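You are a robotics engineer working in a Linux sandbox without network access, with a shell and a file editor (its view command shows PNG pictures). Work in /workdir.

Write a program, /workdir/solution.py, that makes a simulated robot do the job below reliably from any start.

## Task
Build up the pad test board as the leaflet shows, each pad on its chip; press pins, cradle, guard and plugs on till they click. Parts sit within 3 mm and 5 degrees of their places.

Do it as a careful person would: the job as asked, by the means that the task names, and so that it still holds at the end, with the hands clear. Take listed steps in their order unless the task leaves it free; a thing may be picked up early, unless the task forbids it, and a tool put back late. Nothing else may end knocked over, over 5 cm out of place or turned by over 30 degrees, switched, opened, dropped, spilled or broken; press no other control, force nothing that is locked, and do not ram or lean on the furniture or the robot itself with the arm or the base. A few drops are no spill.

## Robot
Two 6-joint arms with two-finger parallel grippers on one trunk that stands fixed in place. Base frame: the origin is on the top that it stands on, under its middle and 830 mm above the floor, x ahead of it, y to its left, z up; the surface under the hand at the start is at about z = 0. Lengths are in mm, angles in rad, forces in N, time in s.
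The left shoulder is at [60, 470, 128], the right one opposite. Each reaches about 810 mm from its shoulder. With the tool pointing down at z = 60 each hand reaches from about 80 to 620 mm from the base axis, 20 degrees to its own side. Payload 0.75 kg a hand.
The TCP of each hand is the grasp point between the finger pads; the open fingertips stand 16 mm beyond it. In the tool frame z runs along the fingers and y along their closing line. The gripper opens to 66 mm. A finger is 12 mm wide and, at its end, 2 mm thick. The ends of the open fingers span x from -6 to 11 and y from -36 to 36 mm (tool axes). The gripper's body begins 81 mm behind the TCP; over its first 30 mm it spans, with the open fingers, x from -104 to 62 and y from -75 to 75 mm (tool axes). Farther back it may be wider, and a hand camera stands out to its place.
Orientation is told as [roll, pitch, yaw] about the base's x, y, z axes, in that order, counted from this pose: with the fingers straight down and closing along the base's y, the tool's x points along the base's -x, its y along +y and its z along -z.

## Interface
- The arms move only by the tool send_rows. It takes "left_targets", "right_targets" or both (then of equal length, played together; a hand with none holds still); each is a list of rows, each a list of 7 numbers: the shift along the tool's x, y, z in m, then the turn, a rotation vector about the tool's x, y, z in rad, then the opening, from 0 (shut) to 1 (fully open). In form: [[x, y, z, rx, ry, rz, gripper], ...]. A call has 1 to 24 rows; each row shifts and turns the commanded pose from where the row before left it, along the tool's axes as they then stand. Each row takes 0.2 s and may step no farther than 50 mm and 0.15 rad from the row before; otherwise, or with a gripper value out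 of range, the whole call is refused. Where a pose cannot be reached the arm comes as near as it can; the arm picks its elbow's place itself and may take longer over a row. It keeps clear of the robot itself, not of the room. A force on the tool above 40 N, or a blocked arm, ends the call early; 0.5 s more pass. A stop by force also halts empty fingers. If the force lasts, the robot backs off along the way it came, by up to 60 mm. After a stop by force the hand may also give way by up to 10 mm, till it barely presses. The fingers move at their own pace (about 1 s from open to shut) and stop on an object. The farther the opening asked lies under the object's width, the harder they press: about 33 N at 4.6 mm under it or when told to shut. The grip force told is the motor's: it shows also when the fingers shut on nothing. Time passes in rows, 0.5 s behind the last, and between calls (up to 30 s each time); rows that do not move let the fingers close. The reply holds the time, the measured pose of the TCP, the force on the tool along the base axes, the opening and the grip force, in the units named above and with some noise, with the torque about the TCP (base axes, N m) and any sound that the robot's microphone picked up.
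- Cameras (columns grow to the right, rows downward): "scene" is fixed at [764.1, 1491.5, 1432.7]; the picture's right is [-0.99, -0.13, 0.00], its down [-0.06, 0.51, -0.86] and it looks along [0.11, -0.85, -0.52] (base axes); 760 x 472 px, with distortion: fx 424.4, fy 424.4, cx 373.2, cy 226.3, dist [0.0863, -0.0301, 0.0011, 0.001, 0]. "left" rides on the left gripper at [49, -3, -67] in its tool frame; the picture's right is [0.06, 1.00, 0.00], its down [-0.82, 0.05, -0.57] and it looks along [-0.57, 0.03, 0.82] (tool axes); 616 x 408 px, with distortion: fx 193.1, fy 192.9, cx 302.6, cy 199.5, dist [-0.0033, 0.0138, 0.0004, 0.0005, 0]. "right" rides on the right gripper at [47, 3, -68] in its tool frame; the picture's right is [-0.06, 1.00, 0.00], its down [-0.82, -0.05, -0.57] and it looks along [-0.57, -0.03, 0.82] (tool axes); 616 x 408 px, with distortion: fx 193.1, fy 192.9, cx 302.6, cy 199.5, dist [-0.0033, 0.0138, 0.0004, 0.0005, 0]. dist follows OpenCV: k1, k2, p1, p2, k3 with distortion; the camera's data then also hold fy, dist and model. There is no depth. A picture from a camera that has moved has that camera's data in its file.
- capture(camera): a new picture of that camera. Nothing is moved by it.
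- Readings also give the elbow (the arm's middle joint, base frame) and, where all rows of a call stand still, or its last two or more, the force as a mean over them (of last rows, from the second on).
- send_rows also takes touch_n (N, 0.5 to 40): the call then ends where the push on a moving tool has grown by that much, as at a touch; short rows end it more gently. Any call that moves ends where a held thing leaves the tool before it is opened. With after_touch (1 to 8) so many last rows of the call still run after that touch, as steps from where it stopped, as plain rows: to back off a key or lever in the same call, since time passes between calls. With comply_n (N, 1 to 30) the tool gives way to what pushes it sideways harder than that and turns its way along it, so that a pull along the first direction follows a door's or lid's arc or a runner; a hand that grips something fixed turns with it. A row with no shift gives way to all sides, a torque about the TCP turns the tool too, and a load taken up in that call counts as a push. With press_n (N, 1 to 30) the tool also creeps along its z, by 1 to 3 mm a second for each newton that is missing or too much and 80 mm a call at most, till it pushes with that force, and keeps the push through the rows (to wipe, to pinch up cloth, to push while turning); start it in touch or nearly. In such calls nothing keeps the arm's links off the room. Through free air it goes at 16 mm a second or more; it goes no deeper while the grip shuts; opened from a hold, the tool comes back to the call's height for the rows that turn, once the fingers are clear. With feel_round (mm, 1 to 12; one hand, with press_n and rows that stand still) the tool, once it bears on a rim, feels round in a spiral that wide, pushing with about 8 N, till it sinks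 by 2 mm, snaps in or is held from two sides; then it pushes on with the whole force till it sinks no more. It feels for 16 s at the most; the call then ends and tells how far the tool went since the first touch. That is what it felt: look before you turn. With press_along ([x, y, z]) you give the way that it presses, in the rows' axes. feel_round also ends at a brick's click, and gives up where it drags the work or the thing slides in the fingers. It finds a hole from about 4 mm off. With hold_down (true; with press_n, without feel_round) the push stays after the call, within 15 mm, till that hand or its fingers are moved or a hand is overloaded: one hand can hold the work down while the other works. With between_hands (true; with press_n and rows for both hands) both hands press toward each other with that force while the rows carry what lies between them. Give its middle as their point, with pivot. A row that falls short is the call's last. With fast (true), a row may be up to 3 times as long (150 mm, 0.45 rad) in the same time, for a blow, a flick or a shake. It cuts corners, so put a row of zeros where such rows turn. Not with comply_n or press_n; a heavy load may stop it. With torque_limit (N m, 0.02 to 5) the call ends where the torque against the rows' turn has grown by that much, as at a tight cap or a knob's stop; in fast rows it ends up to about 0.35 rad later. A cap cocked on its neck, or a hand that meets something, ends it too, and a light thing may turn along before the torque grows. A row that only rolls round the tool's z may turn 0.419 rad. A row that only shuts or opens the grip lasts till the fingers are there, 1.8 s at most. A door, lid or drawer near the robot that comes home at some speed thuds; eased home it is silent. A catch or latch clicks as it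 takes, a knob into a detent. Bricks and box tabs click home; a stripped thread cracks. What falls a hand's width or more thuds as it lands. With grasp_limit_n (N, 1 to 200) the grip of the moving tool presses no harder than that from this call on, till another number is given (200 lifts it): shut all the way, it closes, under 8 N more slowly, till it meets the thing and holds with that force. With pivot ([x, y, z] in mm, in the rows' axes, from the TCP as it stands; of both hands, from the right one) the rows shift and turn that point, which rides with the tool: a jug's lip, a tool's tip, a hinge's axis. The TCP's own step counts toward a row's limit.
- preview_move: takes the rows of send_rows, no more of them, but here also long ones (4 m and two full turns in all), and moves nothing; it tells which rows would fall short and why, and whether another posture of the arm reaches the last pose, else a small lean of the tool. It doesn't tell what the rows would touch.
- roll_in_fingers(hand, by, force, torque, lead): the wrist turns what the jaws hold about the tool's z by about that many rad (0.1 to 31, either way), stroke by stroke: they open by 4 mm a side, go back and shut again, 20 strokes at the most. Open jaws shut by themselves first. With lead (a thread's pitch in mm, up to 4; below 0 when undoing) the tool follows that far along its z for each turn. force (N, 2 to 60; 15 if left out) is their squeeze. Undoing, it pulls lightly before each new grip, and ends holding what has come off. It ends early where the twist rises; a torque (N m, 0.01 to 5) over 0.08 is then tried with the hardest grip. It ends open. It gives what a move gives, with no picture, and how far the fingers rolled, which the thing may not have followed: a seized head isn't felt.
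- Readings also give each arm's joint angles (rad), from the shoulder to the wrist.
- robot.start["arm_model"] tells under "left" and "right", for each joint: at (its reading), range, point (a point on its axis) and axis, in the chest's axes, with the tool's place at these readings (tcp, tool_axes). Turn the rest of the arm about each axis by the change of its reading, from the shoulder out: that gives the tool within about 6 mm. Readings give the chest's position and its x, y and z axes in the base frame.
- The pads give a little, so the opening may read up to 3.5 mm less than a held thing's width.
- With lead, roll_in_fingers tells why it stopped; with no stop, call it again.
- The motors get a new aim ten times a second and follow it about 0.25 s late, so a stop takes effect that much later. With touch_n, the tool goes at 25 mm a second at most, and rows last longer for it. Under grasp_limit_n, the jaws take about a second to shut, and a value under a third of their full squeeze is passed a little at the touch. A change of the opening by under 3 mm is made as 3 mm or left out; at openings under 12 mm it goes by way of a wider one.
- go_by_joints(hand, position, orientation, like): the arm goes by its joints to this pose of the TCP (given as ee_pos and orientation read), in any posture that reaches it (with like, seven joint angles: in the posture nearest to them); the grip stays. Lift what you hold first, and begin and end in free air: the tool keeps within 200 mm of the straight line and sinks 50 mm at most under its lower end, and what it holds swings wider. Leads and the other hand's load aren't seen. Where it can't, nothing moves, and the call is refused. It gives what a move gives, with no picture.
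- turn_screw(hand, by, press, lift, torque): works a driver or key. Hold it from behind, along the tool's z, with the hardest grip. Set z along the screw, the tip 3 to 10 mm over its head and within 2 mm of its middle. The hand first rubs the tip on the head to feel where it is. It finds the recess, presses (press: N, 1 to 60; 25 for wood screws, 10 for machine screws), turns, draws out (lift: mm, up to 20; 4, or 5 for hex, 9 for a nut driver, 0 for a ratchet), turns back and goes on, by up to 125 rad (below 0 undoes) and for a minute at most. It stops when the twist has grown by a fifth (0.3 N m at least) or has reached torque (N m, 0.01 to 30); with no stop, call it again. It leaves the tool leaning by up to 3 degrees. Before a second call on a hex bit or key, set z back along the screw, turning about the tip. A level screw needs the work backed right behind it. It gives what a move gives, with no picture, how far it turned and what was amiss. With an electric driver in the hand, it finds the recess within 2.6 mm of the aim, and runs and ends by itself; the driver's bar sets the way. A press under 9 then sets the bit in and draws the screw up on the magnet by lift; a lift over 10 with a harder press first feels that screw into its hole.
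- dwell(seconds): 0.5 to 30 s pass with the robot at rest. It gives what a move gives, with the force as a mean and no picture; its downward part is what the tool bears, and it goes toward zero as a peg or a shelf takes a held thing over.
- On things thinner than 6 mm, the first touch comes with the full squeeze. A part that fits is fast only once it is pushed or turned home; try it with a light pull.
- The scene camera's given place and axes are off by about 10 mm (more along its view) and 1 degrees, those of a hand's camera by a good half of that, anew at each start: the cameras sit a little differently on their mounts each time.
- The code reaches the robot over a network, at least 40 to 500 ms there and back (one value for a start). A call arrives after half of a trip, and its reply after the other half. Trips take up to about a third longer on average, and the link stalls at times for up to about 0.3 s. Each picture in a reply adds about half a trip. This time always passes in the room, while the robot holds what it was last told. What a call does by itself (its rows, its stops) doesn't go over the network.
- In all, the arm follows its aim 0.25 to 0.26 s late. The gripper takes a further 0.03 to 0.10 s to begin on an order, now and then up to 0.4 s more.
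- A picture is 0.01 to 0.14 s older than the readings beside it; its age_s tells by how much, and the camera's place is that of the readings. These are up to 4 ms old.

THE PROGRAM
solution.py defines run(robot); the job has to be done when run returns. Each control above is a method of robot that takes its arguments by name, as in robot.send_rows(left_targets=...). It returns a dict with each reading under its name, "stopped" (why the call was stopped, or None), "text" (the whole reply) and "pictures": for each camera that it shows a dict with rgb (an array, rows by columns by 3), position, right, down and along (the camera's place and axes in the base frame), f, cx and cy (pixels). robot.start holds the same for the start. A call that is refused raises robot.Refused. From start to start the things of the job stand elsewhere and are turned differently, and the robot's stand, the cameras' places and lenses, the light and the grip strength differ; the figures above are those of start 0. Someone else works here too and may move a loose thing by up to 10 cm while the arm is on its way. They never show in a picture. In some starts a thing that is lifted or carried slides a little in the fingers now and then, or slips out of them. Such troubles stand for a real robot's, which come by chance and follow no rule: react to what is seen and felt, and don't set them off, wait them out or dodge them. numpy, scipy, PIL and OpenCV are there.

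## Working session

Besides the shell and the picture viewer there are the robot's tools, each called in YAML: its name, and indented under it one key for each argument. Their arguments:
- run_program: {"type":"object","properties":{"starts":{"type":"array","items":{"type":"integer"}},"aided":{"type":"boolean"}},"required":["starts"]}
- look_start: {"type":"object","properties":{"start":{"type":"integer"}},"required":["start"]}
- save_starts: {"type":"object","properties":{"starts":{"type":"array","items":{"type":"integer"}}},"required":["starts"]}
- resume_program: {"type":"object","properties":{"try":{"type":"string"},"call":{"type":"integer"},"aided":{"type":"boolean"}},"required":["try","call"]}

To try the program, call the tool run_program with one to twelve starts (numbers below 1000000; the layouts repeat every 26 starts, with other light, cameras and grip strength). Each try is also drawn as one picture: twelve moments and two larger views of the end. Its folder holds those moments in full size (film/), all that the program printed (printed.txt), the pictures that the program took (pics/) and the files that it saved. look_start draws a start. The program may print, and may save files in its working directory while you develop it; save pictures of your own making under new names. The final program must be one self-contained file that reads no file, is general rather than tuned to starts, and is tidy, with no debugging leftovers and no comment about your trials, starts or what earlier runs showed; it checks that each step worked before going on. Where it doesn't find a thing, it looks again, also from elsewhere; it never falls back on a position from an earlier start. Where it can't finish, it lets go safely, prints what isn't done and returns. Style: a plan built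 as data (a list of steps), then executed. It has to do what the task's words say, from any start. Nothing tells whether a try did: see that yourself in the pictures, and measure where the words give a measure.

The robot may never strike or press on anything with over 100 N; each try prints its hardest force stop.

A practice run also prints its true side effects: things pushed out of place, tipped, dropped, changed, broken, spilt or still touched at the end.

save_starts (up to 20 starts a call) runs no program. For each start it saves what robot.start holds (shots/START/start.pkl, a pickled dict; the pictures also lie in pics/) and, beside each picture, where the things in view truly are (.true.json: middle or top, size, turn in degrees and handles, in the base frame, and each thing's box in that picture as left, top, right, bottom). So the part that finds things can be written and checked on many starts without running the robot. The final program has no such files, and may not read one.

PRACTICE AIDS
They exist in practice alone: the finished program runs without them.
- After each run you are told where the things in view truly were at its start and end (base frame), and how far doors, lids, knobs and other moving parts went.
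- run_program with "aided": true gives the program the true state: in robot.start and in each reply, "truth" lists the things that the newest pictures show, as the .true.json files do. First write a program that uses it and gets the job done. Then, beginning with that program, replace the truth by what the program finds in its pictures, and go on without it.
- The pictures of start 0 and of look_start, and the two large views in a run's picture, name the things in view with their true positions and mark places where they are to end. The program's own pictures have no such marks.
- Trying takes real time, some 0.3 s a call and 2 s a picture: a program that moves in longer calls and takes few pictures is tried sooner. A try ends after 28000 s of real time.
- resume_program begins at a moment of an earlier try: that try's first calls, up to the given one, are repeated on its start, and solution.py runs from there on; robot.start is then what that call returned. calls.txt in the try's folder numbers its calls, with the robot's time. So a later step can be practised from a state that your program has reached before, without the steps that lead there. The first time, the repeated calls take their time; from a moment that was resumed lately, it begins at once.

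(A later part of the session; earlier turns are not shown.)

```bash
cd /workdir; cat src/c_shape.py src/d_shot.py src/e_parts.py
```

```text
# ---------------------------------------------------------------- shapes

class Shape:
    """A part: boxes and upright rods that hide what lies behind them, and edges that show.

    tone tells how the sides of its rods show: "light" against all around them, or as a "dark rim".
    What lies below the waist has to fit as well as what lies above it."""

    def __init__(self, pitch, tone=None, waist=0):
        self.pitch, self.tone, self.waist = pitch, tone, waist
        self.boxes, self.rods, self.sides = np.zeros((0, 2, 3)), np.zeros((0, 5)), []
        self.points, self.tangents = np.zeros((0, 3)), np.zeros((0, 3))

    def _add(self, points, tangents):
        self.points = np.vstack([self.points, points])
        self.tangents = np.vstack([self.tangents, tangents])
        return self

    def _along(self, a, b):
        a, b = np.array(a, float), np.array(b, float)
        count = max(1, int(norm(b - a) / self.pitch))
        share = (np.arange(count)[:, None] + 0.7) / (count + 0.4)
        return a + share * (b - a), np.tile(unit(b - a), (count, 1))

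    def line(self, a, b):
        return self._add(*self._along(a, b))

    def frame(self, x, y, length, width, z):
        corners = [(x + i * length / 2, y + j * width / 2, z)
                   for i, j in ((-1, -1), (1, -1), (1, 1), (-1, 1))]
        for k in range(4):
            self.line(corners[k - 1], corners[k])
        return self

    def ring(self, x, y, diameter, z):
        count = max(10, int(np.pi * diameter / self.pitch))
        angle = np.arange(count) * 2 * np.pi / count
        radial = np.c_[np.cos(angle), np.sin(angle), 0 * angle]
        return self._add(radial * diameter / 2 + (x, y, z), np.cross(UP, radial))

    def box(self, x, y, length, width, bottom, top, edges="top foot corners"):
        solid = [(x - length / 2, y - width / 2, bottom), (x + length / 2, y + width / 2, top)]
        self.boxes = np.vstack([self.boxes, [solid]])
        if "top" in edges:
            self.frame(x, y, length, width, top)
        if "foot" in edges:
            self.frame(x, y, length, width, bottom)
        if "corners" in edges:
            for i in (x - length / 2, x + length / 2):
                for j in (y - width / 2, y + width / 2):
                    self.line((i, j, bottom), (i, j, top))
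        return self

    def rod(self, x, y, diameter, bottom, top, edges="top foot sides"):
        self.rods = np.vstack([self.rods, (x, y, diameter / 2, bottom, top)])
        if "top" in edges:
            self.ring(x, y, diameter, top)
        if "foot" in edges:
            self.ring(x, y, diameter, bottom)
        if "sides" in edges:
            self.sides.append((self._along((x, y, bottom), (x, y, top))[0], diameter / 2))
        return self

    def joined(self, other, offset, edges):
        """This shape with another one, shifted by offset, as part of it."""
        whole = copy.copy(self)
        whole.boxes = np.vstack([self.boxes, other.boxes + offset])
        whole.rods = np.vstack([self.rods, other.rods + np.r_[offset[:2], 0, offset[2], offset[2]]])
        return whole._add(other.points + offset, other.tangents) if edges else whole

    def hides(self, eye, points, slack=0.25):
        """Which of the points lie behind a solid, seen from eye (both in the part's frame)."""
        rays = points - eye
        rays = np.where(np.abs(rays) < 1e-9, 1e-9, rays)[:, None]
        low = (self.boxes[:, 0] + slack - eye) / rays
        high = (self.boxes[:, 1] - slack - eye) / rays
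        enter, leave = np.minimum(low, high).max(2), np.maximum(low, high).min(2)
        hidden = ((enter < leave) & (enter < 1) & (leave > 0)).any(1)
        offset = eye[:2] - self.rods[:, :2]
        a, b = (rays[..., :2] ** 2).sum(2), (rays[..., :2] * offset).sum(2)
        square = b * b - a * ((offset ** 2).sum(1) - (self.rods[:, 2] - slack) ** 2)
        root = np.sqrt(np.maximum(square, 0))
        low = (self.rods[:, 3] + slack - eye[2]) / rays[..., 2]
        high = (self.rods[:, 4] - slack - eye[2]) / rays[..., 2]
        enter = np.maximum((-b - root) / a, np.minimum(low, high))
        leave = np.minimum((-b + root) / a, np.maximum(low, high))
        return hidden | ((square > 0) & (enter < leave) & (enter < 1) & (leave > 0)).any(1)

    def edges(self, eye):
        """All edge points and their directions, with the rods' outlines as seen from eye."""
        points, tangents = [self.points], [self.tangents]
        for axis, radius in self.sides:
            toward = (eye - axis[0]) * (1, 1, 0)
            cosine = min(radius / max(norm(toward), 1e-6), 1.0)
            toward = unit(toward)
            for sign in (-1, 1):
                radial = cosine * toward + sign * np.sqrt(1 - cosine ** 2) * np.cross(UP, toward)
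                points.append(axis + radius * radial)
                tangents.append(np.tile(sign * UP, (len(axis), 1)))
        return np.vstack(points), np.vstack(tangents)

    def outline(self, eye):
        points, tangents = self.edges(eye)
        seen = ~self.hides(eye, points)
        return points[seen], tangents[seen]


# ---------------------------------------------------------------- pictures

Fit = namedtuple("Fit", "pose score count information")
FINGER_RIM = np.array([(-18.1, 4.6, -30), (-1.4, 0, 16.4), (8.4, 0, 16.4), (8.4, 2, 16.4),
                       (13.6, 13.7, -10), (21, 24, -27)])


def camera_pose(picture):
    u, _, v = np.linalg.svd(np.array([picture["right"], picture["down"], picture["along"]]).T)
    return pose(u @ v, picture["position"])


class Shot:
    """One picture of a hand camera, with the arm's joint readings and opening at that moment."""

    def __init__(self, picture, arm, q):
        self.rgb = np.ascontiguousarray(picture["rgb"])
        self.arm, self.q, self.opening = arm, q, arm.opening
        self.focal = np.array([picture["f"], picture.get("fy", picture["f"])])
        self.centre = np.array([picture["cx"], picture["cy"]])
        self.distortion = np.array(picture.get("dist", np.zeros(5)), float)
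        self.smooth = cv2.GaussianBlur(self.rgb.astype(np.float32), (0, 0), 0.6)
        self.blockers = []
        self.refresh()

    def refresh(self):
        """Place the camera and mask the fingers, by what is now known about the arm."""
        self.tool = self.arm.link.forward(self.q)
        self.camera = self.tool @ self.arm.lens
        covered = np.zeros(self.rgb.shape[:2], np.uint8)
        for side in (-1, 1):
            corners = (FINGER_RIM + (0, self.opening / 2, 0)) * (1, side, 1)
            rim = self.pixels(apply(inverse(self.arm.lens), corners))
            rim = np.vstack([rim[0] + 900 * unit(rim[0] - rim[1]), rim, rim[-1] + (900 * side, 0)])
            cv2.fillPoly(covered, [np.rint(np.vstack([rim, (900 * side, 2000)])).astype(np.int32)], 1)
        self.free = cv2.dilate(covered, np.ones((7, 7), np.uint8)) == 0

    def pixels(self, points):
        """Where points given in the camera's frame show."""
        k1, k2, p1, p2 = self.distortion[:4]
        depth = np.maximum(points[..., 2], 1e-3)
        x, y = np.clip(points[..., 0] / depth, -3, 3), np.clip(points[..., 1] / depth, -3, 3)
        r2 = x * x + y * y
        gain = 1 + k1 * r2 + k2 * r2 * r2
        bent = np.stack([x * gain + 2 * p1 * x * y + p2 * (r2 + 2 * x * x),
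                         y * gain + p1 * (r2 + 2 * y * y) + 2 * p2 * x * y], -1)
        return bent * self.focal + self.centre

    def project(self, points):
        return self.pixels(apply(inverse(self.camera), points))

    def rays(self, pixels):
        """The directions, in the camera's frame, in which pixels look."""
        pixels = np.asarray(pixels, float)
        rays = np.concatenate([(pixels - self.centre) / self.focal, pixels[..., :1] * 0 + 1], -1)
        for _ in range(12):
            rays[..., :2] += 0.8 * (pixels - self.pixels(rays)) / self.focal
        return rays

    def shows(self, pixels, margin=3):
        height, width = self.free.shape
        column, row = np.rint(pixels[..., 0]).astype(int), np.rint(pixels[..., 1]).astype(int)
        inside = (column >= margin) & (column < width - margin)
        inside &= (row >= margin) & (row < height - margin)
        return inside & self.free[np.clip(row, 0, height - 1), np.clip(column, 0, width - 1)]

    @staticmethod
    def sample(image, pixels):
        grid = pixels.astype(np.float32).reshape(-1, pixels.shape[-2], 2)
        values = cv2.remap(image, grid, None, cv2.INTER_LINEAR, borderMode=cv2.BORDER_REPLICATE)
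        return values.reshape(pixels.shape[:-1] + image.shape[2:])

    def outline(self, shape, where):
        """The edge points of a part at this pose that the picture can show, and their directions."""
        to_camera = inverse(self.camera) @ where
        points, tangents = shape.outline(inverse(to_camera)[:3, 3])
        seen = self.shows(self.pixels(apply(to_camera, points)))
        for other, place in self.blockers:
            back = inverse(place)
            seen &= ~other.hides(apply(back, self.camera[:3, 3]), apply(back @ where, points), -0.7)
        return points[seen], tangents[seen]

    def profiles(self, shape, where, steps):
        """For each edge point that shows: its height on the part, how it moves across its edge
        with a twist of the part, and the picture's contrast at each of the steps across."""
        points, tangents = self.outline(shape, where)
        if len(points) < 3:
            return np.zeros(0), np.zeros((0, 6)), np.zeros((0, len(steps)))
        to_camera = inverse(self.camera) @ where
        pixels = self.pixels(apply(to_camera, points))
        moves = np.stack([self.pixels(apply(to_camera, points + 0.01 * axis)) - pixels for axis in np.eye(3)], 1) / 0.01
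        along = unit(np.einsum("ni,nij->nj", tangents, moves))
        normals = along[:, ::-1] * (-1, 1)
        slope = np.einsum("nij,nj->ni", moves, normals)
        line = pixels[:, None] + normals[:, None] * (steps[0] - 1.75 + 0.5 * np.arange(len(steps) + 7))[:, None]
        colours = sum(self.sample(self.smooth, line + k * along[:, None]) for k in (-1, 0, 1)) / 3
        grey, change = colours.mean(2), colours[:, 5:-2] - colours[:, 2:-5]
        level, contrast = (grey[:, 3:-4] + grey[:, 4:-3]) / 2, norm(change, axis=2) / 2.6
        sides = np.abs(tangents[:, 2]) > 0.9
        if shape.tone == "light":
            contrast *= ~(sides & (points[:, 2] > shape.waist))[:, None] | (change.sum(2) < 0)
        if shape.tone == "dark rim":
            contrast[sides] = np.maximum((grey[:, :-7] + grey[:, 7:]) / 2 - level, 0)[sides]
        return points[:, 2], np.c_[slope, np.cross(points, slope)], contrast / (level + 25)


def gather(shots, shape, where, reach):
    """The edge profiles of a part in all the pictures, and the steps (pixels) at which they were taken."""
    steps = np.arange(-reach - 0.5, reach + 0.6, 0.5)
    return steps, *map(np.concatenate, zip(*(shot.profiles(shape or shot.only, where, steps) for shot in shots)))


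def agreement(shape, heights, marks):
    """The mean of the marks (..., points), taken so that both halves of a waisted shape count."""
    if not (shape and shape.waist):
        return marks.mean(-1)
    halves = np.array([heights < shape.waist, heights >= shape.waist]).T
    return np.sqrt(np.prod((marks @ halves + 0.5) / (halves.sum(0) + 1), -1))


def seek(shots, shape, guess, sigma, rng, reach):
    """The pose, among very many around the guess, at which the shape's edges lie on most contrast."""
    steps, heights, slope, contrast = gather(shots, shape, guess, reach)
    if len(slope) < 8:
        return guess
    marks = np.pad(contrast / (contrast + 0.06), ((0, 0), (1, 1)))
    twists, centre = np.zeros((1, 6)), shape.points.mean(0)
    for share in (0.8, 0.3, 0.12):
        jitter = rng.normal(size=(1200, 6)) * sigma * share
        jitter[:, :3] -= np.cross(jitter[:, 3:], centre)
        twists = np.vstack([twists, twists[rng.integers(len(twists), size=len(jitter))] + jitter])
        columns = np.clip(2 * (twists @ slope.T - steps[0]) + 1.5, 0, len(steps) + 1).astype(int)
        twists = twists[np.argsort(-agreement(shape, heights, marks[np.arange(len(slope)), columns]))[:25]]
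    moved = from_twist(twists[0])
    moved[:3, 3] += centre + np.cross(twists[0, 3:], centre) - moved[:3, :3] @ centre
    return guess @ moved


def fit_shape(shots, shape, guess, sigma, reaches=(6, 4, 2.5, 1.5), start=None):
    """The pose near guess (sigma: how near, as a twist) where the shape's edges meet the pictures'."""
    where, prior = guess if start is None else start, np.eye(6)
    prior[:3, 3:] = np.cross(np.eye(3), shape.points.mean(0)).T if shape else 0
    prior = prior.T @ np.diag(1 / np.square(sigma)) @ prior
    for reach in reaches:
        steps, heights, slope, contrast = gather(shots, shape, where, reach)
        if not len(slope):
            return Fit(where, 0.0, 0, np.zeros((6, 6)))
        before, middle, after = contrast[:, :-2], contrast[:, 1:-1], contrast[:, 2:]
        peaks = middle * (middle >= before) * (middle > after)
        nearness = np.exp(-0.7 * (steps[1:-1] / reach) ** 2)
        index = np.arange(len(peaks)), (np.minimum(peaks, 0.25) ** 0.7 * nearness).argmax(1)
        bend = np.maximum(2 * middle[index] - before[index] - after[index], 1e-9)
        offset = steps[1:-1][index[1]] + 0.25 * np.clip((after[index] - before[index]) / bend, -1, 1)
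        clear = ramp(peaks[index], 0.015, 0.065)
        drift, step = to_twist(inverse(guess) @ where), np.zeros(6)
        for scale in (1.0, 0.6, 0.4, 0.3, 0.3):
            weight = clear / (1 + ((offset - slope @ step) / max(scale * reach, 0.6)) ** 2) ** 2
            information = slope.T @ (slope * weight[:, None])
            step = np.linalg.solve(information + prior, slope.T @ (weight * offset) - prior @ drift)
        where = where @ from_twist(step)
    marks = clear * np.exp(-0.5 * ((offset - slope @ step) / 0.7) ** 2)
    return Fit(where, float(agreement(shape, heights, marks)), len(marks), information)


# ---------------------------------------------------------------- the parts

def finger_shape(opening):
    shape = Shape(1.2)
    for side in (-1, 1):
        near, far, root, back, shoulder = (np.array(
            [(8.35, -0.1, 16.35), (-1.37, -0.1, 16.38), (-18.1, 4.6, -30), (8.35, 2.04, 16.35),
             (13.6, 13.7, -10)]) + (0, opening / 2, 0)) * (1, side, 1)
        shape.line(near, far).line(far, root).line(back, shoulder)
    return shape


def board_shape(pitch):
    shape = Shape(pitch).box(0, 0, 198.5, 114.3, 0, 17.7, "top").frame(0, 0, 180, 100, 19.6)
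    for x, top in ((-36, 25.6), (0, 27.6), (36, 23.6)):
        shape.box(x, 12, 26, 26, 19.6, top, "top")
    for side in (-1, 1):
        for y in (-6, 30):
            shape.rod(side * 66, y, 10.5, 19.6, 31.1, "top sides").ring(side * 66, y, 4.2, 31.1)
        shape.rod(side * 74, 12, 5.9, 19.6, 40, "sides")
    for x in (-40, 0, 40):
        shape.rod(x, -39, 16, 19.6, 31.7).ring(x, -39, 4.4, 31.7)
    return shape


def pad_shape(pitch, thickness):
    return Shape(pitch).box(0, 0, 23.6, 23.6, 0.15, thickness - 0.15)


def sink_shape(pitch):
    shape = Shape(pitch).box(0, 0, 163.6, 55.6, 0, 6, "top foot")
    for y in range(-24, 25, 6):
        shape.box(0, y, 89.6, 2.1, 6, 30, "top corners" if abs(y) == 24 else "top")
    for side in (-1, 1):
        shape.ring(side * 74, 0, 6.8, 6).ring(side * 66, -18, 5.2, 6).ring(side * 66, 18, 5.2, 6)
    return shape


def cradle_shape(pitch):
    shape = Shape(pitch).frame(0, 0, 97, 57, 23).box(0, 0, 97, 57, 0, 15, "foot")
    for side in (-1, 1):
        shape.frame(side * 22, 0, 41.5, 41.5, 23).frame(side * 22, 0, 41.5, 41.5, 15)
        shape.ring(side * 22, 0, 34, 15)
        shape.box(0, side * 24.6, 97, 7.8, 0, 23, "").box(side * 45.6, 0, 5.8, 57, 0, 23, "")
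        shape.line((48.5, side * 28.5, 0), (48.5, side * 28.5, 23))
        shape.line((-48.5, side * 28.5, 0), (-48.5, side * 28.5, 23))
    return shape.box(0, 0, 2.5, 57, 0, 23, "")


def guard_shape(pitch):
    shape = Shape(pitch).box(0, 0, 92.6, 48.3, 0.3, 15).frame(0, 0, 86.5, 42.5, 15)
    for bar in range(-5, 6):
        for side in (-1.2, 1.2):
            shape.line((bar * 7.22 + side, -21, 15), (bar * 7.22 + side, 21, 15))
    return shape


def fan_shape(pitch):
    return Shape(pitch).box(0, 0, 39.5, 39.5, 0.3, 19.8).ring(0, 0, 36.4, 19.8).ring(0, 0, 14.6, 20)


def pin_shape(pitch):
    shape = Shape(pitch, "dark rim", waist=29).rod(0, 0, 12.3, 30.1, 41.8, "sides").rod(0, 0, 6.6, 17.5, 28.5, "sides")
    shape.ring(0, 0, 13.6, 30.1).ring(0, 0, 13.4, 41.8)
    return shape.rod(0, 0, 9, 14.9, 17, "").rod(0, 0, 3.1, 1.5, 14.5, "sides")


def plug_shape(pitch, tone):
    return Shape(pitch, tone, waist=10).rod(0, 0, 12.6, 10.2, 31.7).rod(0, 0, 3.8, 1.5, 10.2, "sides")


def tray_shape(pitch, length, rack, holes):
    shape = Shape(pitch).box(0, 0, length, 220, 0, 8, "top").box(0, 88, rack, 22, 8, 26.5, "top")
    for x in holes:
        shape.ring(x, 88, 4.5, 26.5)
    return shape


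def leaflet_shape(pitch):
    shape = Shape(pitch).line((-210, -96, 2), (210, -96, 2)).line((-210, 57, 264), (210, 57, 264))
    for side in (-210, 210):
        shape.line((side, -96, 2), (side, 57, 264))
    for step in range(12):
        front = -96 + 12.75 * (step + 1)
        shape.box(0, (front + 62) / 2, 420, 62 - front, 0, 22 * (step + 1), "")
    return shape


def sign_shape(pitch):
    shape = Shape(pitch).line((-100, 0, 110), (100, 0, 110))
    for side in (-45, 45):
        shape.line((-100, side, 1), (100, side, 1))
        shape.line((-100, side, 1), (-100, 0, 110)).line((100, side, 1), (100, 0, 110))
    for step in range(4):
        shape.box(0, 0, 200, 67.5 - 21 * step, 0, 27 * (step + 1), "")
    return shape
```

```bash
cd /workdir; cat src/e_qkinds.py src/g_calib.py src/h_bench.py
```

```text
FINGERTIP = np.array([3.5, 0, 16.4])
Hold = namedtuple("Hold", "pose cost final")


def solids(*boxes):
    """Boxes that a hand must stay out of, each as x, y, length, width, bottom, top."""
    return np.array([[(x - l / 2, y - w / 2, low), (x + l / 2, y + w / 2, high)] for x, y, l, w, low, high in boxes])


def box_holds(top, floors):
    """Ways to hold a block by its sides, the fingertips reaching down to one of the floors."""
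    holds = []
    for rank, floor in enumerate(floors):
        for tilt in np.array([0, 8, -8, 16, -16, 24, -24, 32, -32, 40, -40, 48, -48]) * DEG:
            rotation, middle = DOWNWARD @ turn("y", tilt)[:3, :3], (floor + top) / 2
            tip = middle * UP + rotation[:, 2] * (middle - floor - 4.9 * abs(np.sin(tilt))) / np.cos(tilt)
            holds.append(Hold(pose(rotation, tip - rotation @ FINGERTIP), 2 * tilt ** 2 + 0.5 * rank, True))
    return holds


def rod_holds(head):
    """Ways to hold a rod by its head, from along its axis to square to it and beyond.

    Only those that leave its tip on the camera's side are good for putting it in."""
    holds = []
    for tilt in (0, 15, 30, 40, 45, 50, 55, 60, 70, 83, 90, 97, 110, 120, 130):
        for signed in {tilt, -tilt}:
            rotation = DOWNWARD @ turn("y", signed * DEG)[:3, :3]
            tip = head * UP + rotation[:, 2] * (3.5 if tilt > 20 else 5)
            holds.append(Hold(pose(rotation, tip - rotation @ FINGERTIP), 0, signed <= 0))
    return holds


class Kind:
    """What all things of one sort share.

    levels are the heights of its plainest edges as it lies; paint is a word or a range of hues with their least
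    saturation; turns tells how many turns about its upright leave it the same."""

    def __init__(self, name, draw, size, bulk=None, levels=(), paint=None, turns=1, width=0, holds=()):
        self.name, self.size, self.levels, self.paint = name, np.array(size), levels, paint
        self.width, self.holds, self.middle, self.round = width, holds, size[2] / 2 * UP, turns > 4
        self.solids = solids(*(bulk or [(0, 0, size[0], size[1], 0, size[2])]))
        self.turns = np.array([turn("z", 2 * np.pi * k / turns) for k in range(turns)])
        girth = np.sqrt(max(size))
        self.shape, self.sketch = draw(girth / 5), draw(girth / 2.2)
        self.squeeze, self.holes, self.ground = 200, (), 8
        self.rests, self.rise, self.spots, self.foils = [np.eye(4)], 0, [[self.middle]], []
        self.head = (size[2] - 8) * UP if self.round else self.middle
        self.skin = np.vstack([lattice(*((a, b, int((b - a) / girth) + 2) for a, b in box.T)) for box in self.solids[:9]])


def pad_kind(name, thickness, paint):
    kind = Kind(name, lambda pitch: pad_shape(pitch, thickness), (24, 24, thickness),
                levels=[14], paint=paint, turns=4, width=24, holds=box_holds(thickness, [0.3]))
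    kind.rests, kind.rise, kind.squeeze = [np.eye(4), shift(z=8)], 2, 15
    return kind


def plug_kind(name, paint):
    kind = Kind(name, lambda pitch: plug_shape(pitch, "light" if paint == "white" else None), (13, 13, 32),
                [(0, 0, 12, 12, 10, 32), (0, 0, 3.8, 3.8, 0, 10)],
                levels=[6], paint=paint, turns=24, width=12.6, holds=rod_holds(23))
    kind.spots = [np.outer((15, 21, 27), UP)]
    if paint == "white":
        kind.foils = [[apply(about, (9, 0, 9)) for about in kind.turns[::3]]]
    kind.rests = [shift(z=6.4) @ turn("y", 90 * DEG) @ shift(z=-21), shift(z=32) @ turn("y", np.pi)]
    return kind


BOARD = Kind("board", board_shape, (200, 116, 44), levels=[20], bulk=[
    (0, 0, 200, 116, 0, 19.6), (-36, 12, 26, 26, 0, 25.6), (0, 12, 26, 26, 0, 27.6), (36, 12, 26, 26, 0, 23.6),
    (-66, 12, 10, 46, 0, 31), (66, 12, 10, 46, 0, 31), (-74, 12, 6, 6, 0, 44), (74, 12, 6, 6, 0, 44),
    (-40, -39, 15, 15, 0, 31.7), (0, -39, 15, 15, 0, 31.7), (40, -39, 15, 15, 0, 31.7)])
SINK_TRAY = Kind("heat sink tray", lambda pitch: tray_shape(pitch, 230, 180, (-75, -25, 25, 75)), (230, 220, 26),
                 [(0, 88, 180, 22, 0, 26), *((x, -65, 20, 20, 0, 15) for x in (-65, 0, 65))],
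                 levels=[6, 24])
FAN_TRAY = Kind("fan tray", lambda pitch: tray_shape(pitch, 260, 140, (-55, 0, 55)), (260, 220, 26),
                [(0, 88, 140, 22, 0, 26)], levels=[6, 24])
BOARD.ground = 19.6
SINK_TRAY.holes = [(x, 88, 11) for x in (-75, -25, 25, 75)]
FAN_TRAY.holes = [(x, 88, 16.3) for x in (-55, 0, 55)]
LEAFLET = Kind("leaflet", leaflet_shape, (420, 193, 265), levels=[6, 264], bulk=[(0, 0, 430, 203, 0, 10)] + [
    (0, 6.4 * step - 12, 430, 178 - 12.8 * step, 0, 22.2 * (step + 1)) for step in range(12)])
SIGN = Kind("sign", sign_shape, (200, 90, 110), [(0, 0, 220, 110, 0, 60), (0, 0, 220, 65, 0, 120)],
            levels=[6, 110], paint=(20, 62, 0.4), turns=2)
POST = Kind("camera post", Shape, (100, 100, 800), [(0, 0, 100, 100, 0, 140), (0, 0, 80, 80, 0, 800)])

FOOT = Kind("robot's foot", Shape, (260, 260, 14), [(0, 0, 270, 130, 0, 20), (0, 0, 130, 270, 0, 20), (0, 0, 220, 220, 0, 20)])

BLUE_PAD = pad_kind("blue pad", 6, (178, 225, 0.2))
PINK_PAD = pad_kind("pink pad", 4, (-55, 15, 0.12))
YELLOW_PAD = pad_kind("yellow pad", 8, (36, 66, 0.25))
SINK = Kind("heat sink", sink_shape, (164, 56, 30), [(0, 0, 164, 56, 0, 6), (0, 0, 90, 50, 0, 30)],
            levels=[6, 28], turns=2, width=50, holds=box_holds(30, [9, 16]))
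PIN = Kind("pin", pin_shape, (14, 14, 42), [(0, 0, 13, 13, 30, 42), (0, 0, 9, 9, 15, 30), (0, 0, 3.6, 3.6, 0, 15)],
           levels=[6], paint="black", turns=24, width=13, holds=rod_holds(36))
PIN.rests = [shift(z=5.6) @ turn("y", 83 * DEG) @ shift(z=-26), shift(z=42) @ turn("y", np.pi)]
PIN.spots, PIN.foils = [np.outer((5, 8, 11, 16), UP), np.outer((33, 36, 39), UP)], [np.outer(range(19, 28), UP)]
CRADLE = Kind("cradle", cradle_shape, (97, 57, 23),
              levels=[21], paint=(185, 230, 0.25), turns=2, width=57, holds=box_holds(23, [4, 11]))
CRADLE.spots = [lattice((-45, 45, 3), (-25, 25, 2), (23, 23, 1))]
FAN = Kind("fan", fan_shape, (40, 40, 20), levels=[21], paint="black", turns=4, width=40, holds=box_holds(20, [10]))
FAN.spots, FAN.foils = ([lattice((-far, far, 2), (-far, far, 2), (20, 20, 1))] for far in (16, 3))
GUARD = Kind("guard", guard_shape, (92, 48, 15),
             levels=[14], turns=2, width=48, holds=box_holds(15, [3.5, 8.5]))
RED_PLUG = plug_kind("red plug", (-18, 10, 0.35))
WHITE_PLUG = plug_kind("white plug", "white")
ORANGE_PLUG = plug_kind("orange plug", (17, 62, 0.35))


# ---------------------------------------------------------------- calibration

def whitening(information, millimetres, degrees):
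    """The matrix that scales a fit's error to unit noise, with an allowance for the model's flaws."""
    covariance = np.linalg.inv(information / 2 + 1e-9 * np.eye(6))
    return np.linalg.cholesky(np.linalg.inv(covariance + np.diag(spread(millimetres, degrees) ** 2))).T


def find_lens(arm, shots):
    """Place the camera on its hand from pictures of the fingers; True if they fit."""
    rng, arm.lens = np.random.default_rng(0), arm.mount
    views = []
    for shot in shots:
        view = copy.copy(shot)
        view.camera, view.free = np.eye(4), np.ones_like(shot.free)
        view.only = finger_shape(shot.opening)
        views.append(view)
    nominal, sigma = inverse(arm.mount), spread(8, 0.6)
    best = Fit(nominal, 0, 0, None)
    for attempt in range(300):
        start = nominal @ shift(*rng.normal(size=3) * min(attempt, 7))
        fit = fit_shape(views, None, nominal, sigma, (10, 7, 4, 2.5, 1.5), start)
        best = max(best, fit, key=lambda f: f.score)
        if best.score > 0.85 and attempt > 5:
            break
    arm.lens = inverse(best.pose)
    arm.lens_fit = (arm.lens, whitening(best.information, 0.1, 0.05))
    return best.score > 0.6


def adjust(arms, sightings):
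    """Set the arms' offsets, and the places of the things sighted, so that all sightings agree."""
    things = list(dict.fromkeys(thing for _, thing, _, _ in sightings))
    places = np.array([(*thing.pose[:2, 3], heading(thing.pose)) for thing in things])
    sigma = np.r_[[1.2] * 3, [3.5 * DEG] * 6, spread(8, 0.6), spread((4, 4, 2), (0.5, 0.5, 0.1))]
    sigma = np.r_[np.tile(sigma, len(arms)), np.tile((60, 60, 0.3), len(things))]
    groups = [[np.array(column) for column in zip(*(
        (shot.q, things.index(thing), seen, weight) for shot, thing, seen, weight in sightings if shot.arm is arm))]
        for arm in arms]

    def errors(x):
        result = [x / sigma]
        own, moves = np.split(x, [-3 * len(things)])
        for thing, (px, py, yaw) in zip(things, places + moves.reshape(-1, 3)):
            thing.pose = flat(px, py, 0, yaw)
        poses = np.array([thing.pose for thing in things])
        for arm, group, values in zip(arms, groups, own.reshape(len(arms), -1)):
            arm.link.tip, arm.link.offsets = values[:3], values[3:9]
            arm.lens = arm.mount @ from_twist(values[9:15])
            arm.link.stand = arm.told.stand @ from_twist(values[15:])
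            result.append(arm.lens_fit[1] @ to_twist(arm.lens @ inverse(arm.lens_fit[0])))
            if group:
                q, index, seen, weight = group
                miss = np.linalg.inv(arm.link.forward(q) @ arm.lens @ seen) @ poses[index]
                result.append(np.einsum("nij,nj->ni", weight, to_twist(miss)).ravel())
        return np.concatenate(result)

    start = [np.r_[arm.link.tip, arm.link.offsets, to_twist(inverse(arm.mount) @ arm.lens),
                   to_twist(inverse(arm.told.stand) @ arm.link.stand)] for arm in arms]
    errors(least_squares(errors, np.concatenate([*start, 0 * places.ravel()]), loss="soft_l1", f_scale=2,
                         x_scale=sigma, ftol=1e-5).x)


def best_fit(shots, kind, guesses, sigma, rng, tries, reach=8, enough=0.75):
    """The best fit from repeated searches around the guesses."""
    fits = []
    for _ in range(tries):
        for guess in guesses:
            start = seek(shots, kind.sketch, guess, sigma, rng, reach)
            start = seek(shots, kind.sketch, start, sigma / 3, rng, reach // 2)
            fits.append(fit_shape(shots, kind.shape, guess, 2 * sigma, (2.5, 2, 1.5), start))
        best = max(fits, key=lambda fit: fit.score * fit.count ** 0.2)
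        if best.score > enough:
            break
    return best


def sight(shot, thing, guesses, doubt, rng):
    """A sighting of a thing in one picture, for adjust; None if the thing doesn't show well."""
    fit = best_fit([shot], thing.kind, guesses, spread(doubt, doubt / 4), rng, int(doubt / 2), 4 + doubt, 0.65)
    if fit.score > 0.55 and fit.count > 0.3 * len(thing.kind.shape.points):
        return shot, thing, inverse(shot.camera) @ fit.pose, whitening(fit.information, 0.5, 0.25)


def green_patches(shot):
    """Poses of the board that would explain a green patch of its size in the picture."""
    green = np.uint8(colour_match((105, 175, 0.2), shot.smooth) * shot.free > 0.5)
    guesses = []
    for contour in cv2.findContours(cv2.morphologyEx(green, cv2.MORPH_CLOSE, np.ones((5, 5))),
                                    cv2.RETR_EXTERNAL, cv2.CHAIN_APPROX_SIMPLE)[0]:
        rays, eye = shot.rays(contour[:, 0]) @ shot.camera[:3, :3].T, shot.camera[:3, 3]
        if cv2.contourArea(contour) < 300 or unit(rays)[:, 2].max() > -0.3:
            continue
        middle, sides, angle = cv2.minAreaRect(np.float32(eye[:2] + rays[:, :2] * (19.6 - eye[2]) / rays[:, 2:]))
        if 145 < max(sides) < 225 and 75 < min(sides) < 130:
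            guesses += [flat(*middle, 0, (angle + 90 * (sides[1] > sides[0]) + half) * DEG) for half in (0, 180)]
    return guesses


# ---------------------------------------------------------------- keeping clear

REACH = 598.0
LOWEST = np.array([-2.0, -1.6, 0.3, -2.4, 0.25, -2.98])
HIGHEST = np.array([2.0, 1.17, 2.75, 2.4, 2.15, 2.98])


def hand_points(opening):
    """Points on the skin of the gripper, in the tool's frame, and the room that each needs."""
    parts = [lattice((-30, 32, 4), (-75, 75, 9), (-110, -81, 2)),
             lattice((32, 62, 3), (-13, 13, 3), (-95, -66, 3)),
             lattice((-108, -40, 4), (-25, 25, 3), (-150, -100, 3))]
    levels = (-80, -52, -27, -10, 16.4)
    for z in (16.4, 13, 9, 4, -3, -10, -18, -27, -39, -52, -66):
        back, front, thickness = (np.interp(z, levels, values) for values in (
            (-28, -28, -17, -11, -1.4), (32, 32, 21, 13.6, 8.4), (24, 24, 24, 13.7, 2)))
        layer = lattice((back, front, 3 if z > 0 else 5), (opening / 2, opening / 2 + thickness, 2), (z, z, 1))
        parts += [layer, layer * (1, -1, 1)]
    points = np.vstack(parts)
    return points, 0.05 * norm((points - FINGERTIP) * (1, 0, 1), axis=1)


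def arm_balls(link, q):
    """Centres and radii of balls that enclose the arm, up to the gripper's motor."""
    elbow, wrist, tool, axes = link.chain(q)
    shoulder, tcp, across = link.stand[:3, 3], tool[..., :3, 3], axes[..., 1, :]
    centres = [shoulder + (elbow - shoulder) * share + side * across
               for share in np.linspace(0.4, 1, 9) for side in (-20, 20)]
    centres += [elbow + (wrist - elbow) * share for share in np.linspace(0.08, 1, 12)]
    centres += [wrist + (tcp - wrist) * share for share in (0.18, 0.36)]
    return np.stack(centres, -2), np.r_[[28] * 18, 42, 38, [32] * 8, 42, 45, 48, 45]


def within_reach(q, distance):
    return (distance < REACH) & (q > LOWEST).all(-1) & (q < HIGHEST).all(-1)


def at_height(link, q, height):
    """The same postures with the tool at another height, drawn in where the reach ends."""
    tool = link.forward(q)
    tool[..., 2, 3] = height
    wrist = tool[..., :3, 3] - tool[..., :3, :3] @ (link.hand + link.tip) - link.stand[:3, 3]
    allowed = np.sqrt(np.maximum(REACH ** 2 - wrist[..., 2] ** 2, 1e4))
    tool[..., :2, 3] -= wrist[..., :2] * np.maximum(1 - allowed / norm(wrist[..., :2], axis=-1), 0)[..., None]
    return np.clip(q + wrap(link.solve(tool)[0] - q), np.minimum(q, LOWEST), np.maximum(q, HIGHEST))


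class Thing:
    def __init__(self, kind, where):
        self.kind, self.pose, self.seat = kind, where, None

    @property
    def centre(self):
        return apply(self.pose, self.kind.middle)


def gaps(solids, where, points, margins):
    """For each set of points (n, k, 3): its least distance from the boxes, up to 60 mm."""
    low, high = solids[:, 0].min(0), solids[:, 1].max(0)
    squares = np.square(points - apply(where, (low + high) / 2)).sum(-1)
    rows, columns = np.nonzero(squares < np.square(norm(high - low) / 2 + margins + 60))
    local = apply(inverse(where), points[rows, columns])[:, None]
    outside = np.maximum(solids[:, 0] - local, local - solids[:, 1])
    distance = norm(np.maximum(outside, 0), axis=2) + np.minimum(outside.max(2), 0)
    least = np.full(len(points), 60.0)
    np.minimum.at(least, rows, distance.min(1) - margins[columns])
    return least


class Bench:
    """All that is known to stand on the bench, and ways for an arm to pass it."""

    def __init__(self, arms):
        self.arms, self.things = arms, []

    def of(self, *kinds):
        return [thing for thing in self.things if thing.kind in kinds]

    def other(self, arm):
        return self.arms[arm is self.arms[0]]

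    def nearest_arm(self, point):
        return min(self.arms, key=lambda arm: norm(arm.link.stand[:3, 3] - point))

    def on_top(self, points):
        """Which points lie among the things that stand on the top, and so on the top itself."""
        corners = np.vstack([apply(thing.pose, thing.kind.size * lattice((-0.5, 0.5, 2), (-0.5, 0.5, 2), (0, 0, 1)))
                             for thing in self.of(FOOT, BOARD, SINK_TRAY, FAN_TRAY)])
        return Delaunay(corners[:, :2]).find_simplex(points[..., :2]) >= 0

    def level(self, points, margin=0):
        """The height of the ground (bare top, tray or board) under each point."""
        height = np.zeros(points.shape[:-1])
        for thing in self.of(SINK_TRAY, FAN_TRAY, BOARD):
            over = np.abs(apply(inverse(thing.pose), points)) < thing.kind.size / 2 + margin
            height[over[..., :2].all(-1)] = thing.kind.ground
        return height

    def room(self, arm, q, opening, but=()):
        """For each posture (rows) the gap to the ground, the robot itself and each thing (columns)."""
        q = np.atleast_2d(q)
        skin, margins = hand_points(opening)
        if arm.load:
            load = apply(arm.load.pose, arm.load.kind.skin)
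            skin, margins = np.vstack([skin, load]), np.r_[margins, np.zeros(len(load))]
        tool = arm.link.forward(q)
        balls, radii = arm_balls(arm.link, q)
        points = np.concatenate([skin @ np.swapaxes(tool[:, :3, :3], 1, 2) + tool[:, None, :3, 3], balls], 1)
        margins = np.r_[margins, radii]
        other = self.other(arm)
        balls, radii = arm_balls(other.link, other.q)
        balls = np.vstack([balls[::3], other.link.stand[:3, 3] - 50 * UP, apply(other.tool, (0, 0, -70))])
        radii = np.r_[radii[::3] + 35, 110, 110][:, None]
        obstacles = [(np.stack([balls - radii, balls + radii], 1), np.eye(4))]
        obstacles += [(thing.kind.solids, thing.pose) for thing in self.things if thing not in but]
        room = np.transpose([(points[..., 2] - self.level(points, 2) - margins).min(1)]
                            + [gaps(*obstacle, points, margins) for obstacle in obstacles])
        hand = points[:, :len(skin)] - arm.link.stand[:3, 3] * (1, 1, 0)
        turret = np.maximum(norm(hand[..., :2], axis=2) - np.where(hand[..., 2] < 110, 122, 98), hand[..., 2] - 245)
        room[:, 1] = np.minimum(room[:, 1], turret.min(1))
        return room

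    def route(self, arm, goal, but=()):
        """Joint angles to goal that keep a gap above all that lies on the way; None if there are none."""
        link, opening = arm.link, max(arm.opening, arm.width)
        tucked = [np.r_[end[0], -0.3, 1.9, 0, 1.5, end[5]] for end in (arm.q, goal)]
        tall = [False, True] + [thing.kind.size[2] > 100 for thing in self.things if thing not in but]
        best = None
        for corners in ([arm.q, goal], [arm.q, *tucked, goal]):
            legs = []
            for start, end in zip(corners, corners[1:]):
                length = np.abs((end - start) * (550, 550, 450, 250, 250, 170)).max()
                legs.append(np.linspace(start, end, int(length / 20) + 2))
            flat_way = np.vstack(legs)
            ends = link.forward(flat_way[[0, -1]])[:, 2, 3]
            gap = np.where(tall, 6, np.clip(4 * len(flat_way), 8, 20 if arm.load else 45))
            height, tight = np.full(len(flat_way), ends.min()), np.arange(len(flat_way))
            while len(tight) and height.max() < 430:
                postures = at_height(link, flat_way[tight], height[tight])
                lack = (gap - self.room(arm, postures, opening, but)).max(1)
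                tight = tight[lack > 0]
                height[tight] += lack[lack > 0] + 4
            if len(tight):
                continue
            height[[0, -1]] = np.maximum(height[[0, -1]], ends)
            index = np.arange(len(height))
            height = (height - 20 * np.maximum(np.abs(index[:, None] - index) - 1, 0)).max(1)
            rise = np.linspace(ends[0], height[0], int((height[0] - ends[0]) / 20) + 2)[1:-1]
            fall = np.linspace(height[-1], ends[1], int((height[-1] - ends[1]) / 15) + 2)[1:-1]
            way = at_height(link, flat_way[np.r_[0 * rise, index, 0 * fall - 1].astype(int)], np.r_[rise, height, fall])
            room = self.room(arm, way, opening, but)
            if (room > np.minimum(room[[0, -1]].min(0), gap / 2) - 2).all():
                if best is None or height.max() < best[0] - 80:
                    best = height.max(), np.vstack([way, goal])
                if height.max() < ends.max() + 120:
                    break

    def views(self, arm, point, distance, rng, lean=45, but=()):
        """Free postures that show the point from about that distance, and how steeply each looks."""
        angles = rng.uniform((-180, -lean, -lean / 2), (180, lean / 2, lean / 2), (300, 3))
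        tools = np.tile(np.eye(4), (len(angles), 1, 1))
        tools[:, :3, :3] = Rotation.from_euler("ZYX", angles, degrees=True).as_matrix() @ DOWNWARD
        sights = distance * tools[:, :3, :3] @ unit(np.array([-0.12, 0, 1]))
        tools[:, :3, 3] = point - sights - tools[:, :3, :3] @ arm.lens[:3, 3]
        q, reach = arm.link.solve(tools)
        good = np.flatnonzero(within_reach(q, reach + 10))
        if len(good):
            good = good[self.room(arm, q[good], OPEN).min(1) > 15]
        lines = point - sights[:, None] * np.linspace(0.2, 1, 25)[:, None]
        for thing in self.things:
            if len(good) and thing not in but:
                good = good[gaps(thing.kind.solids, thing.pose, lines[good], np.zeros(25)) > 10]
        return q[good], -sights[good, 2] / distance
```

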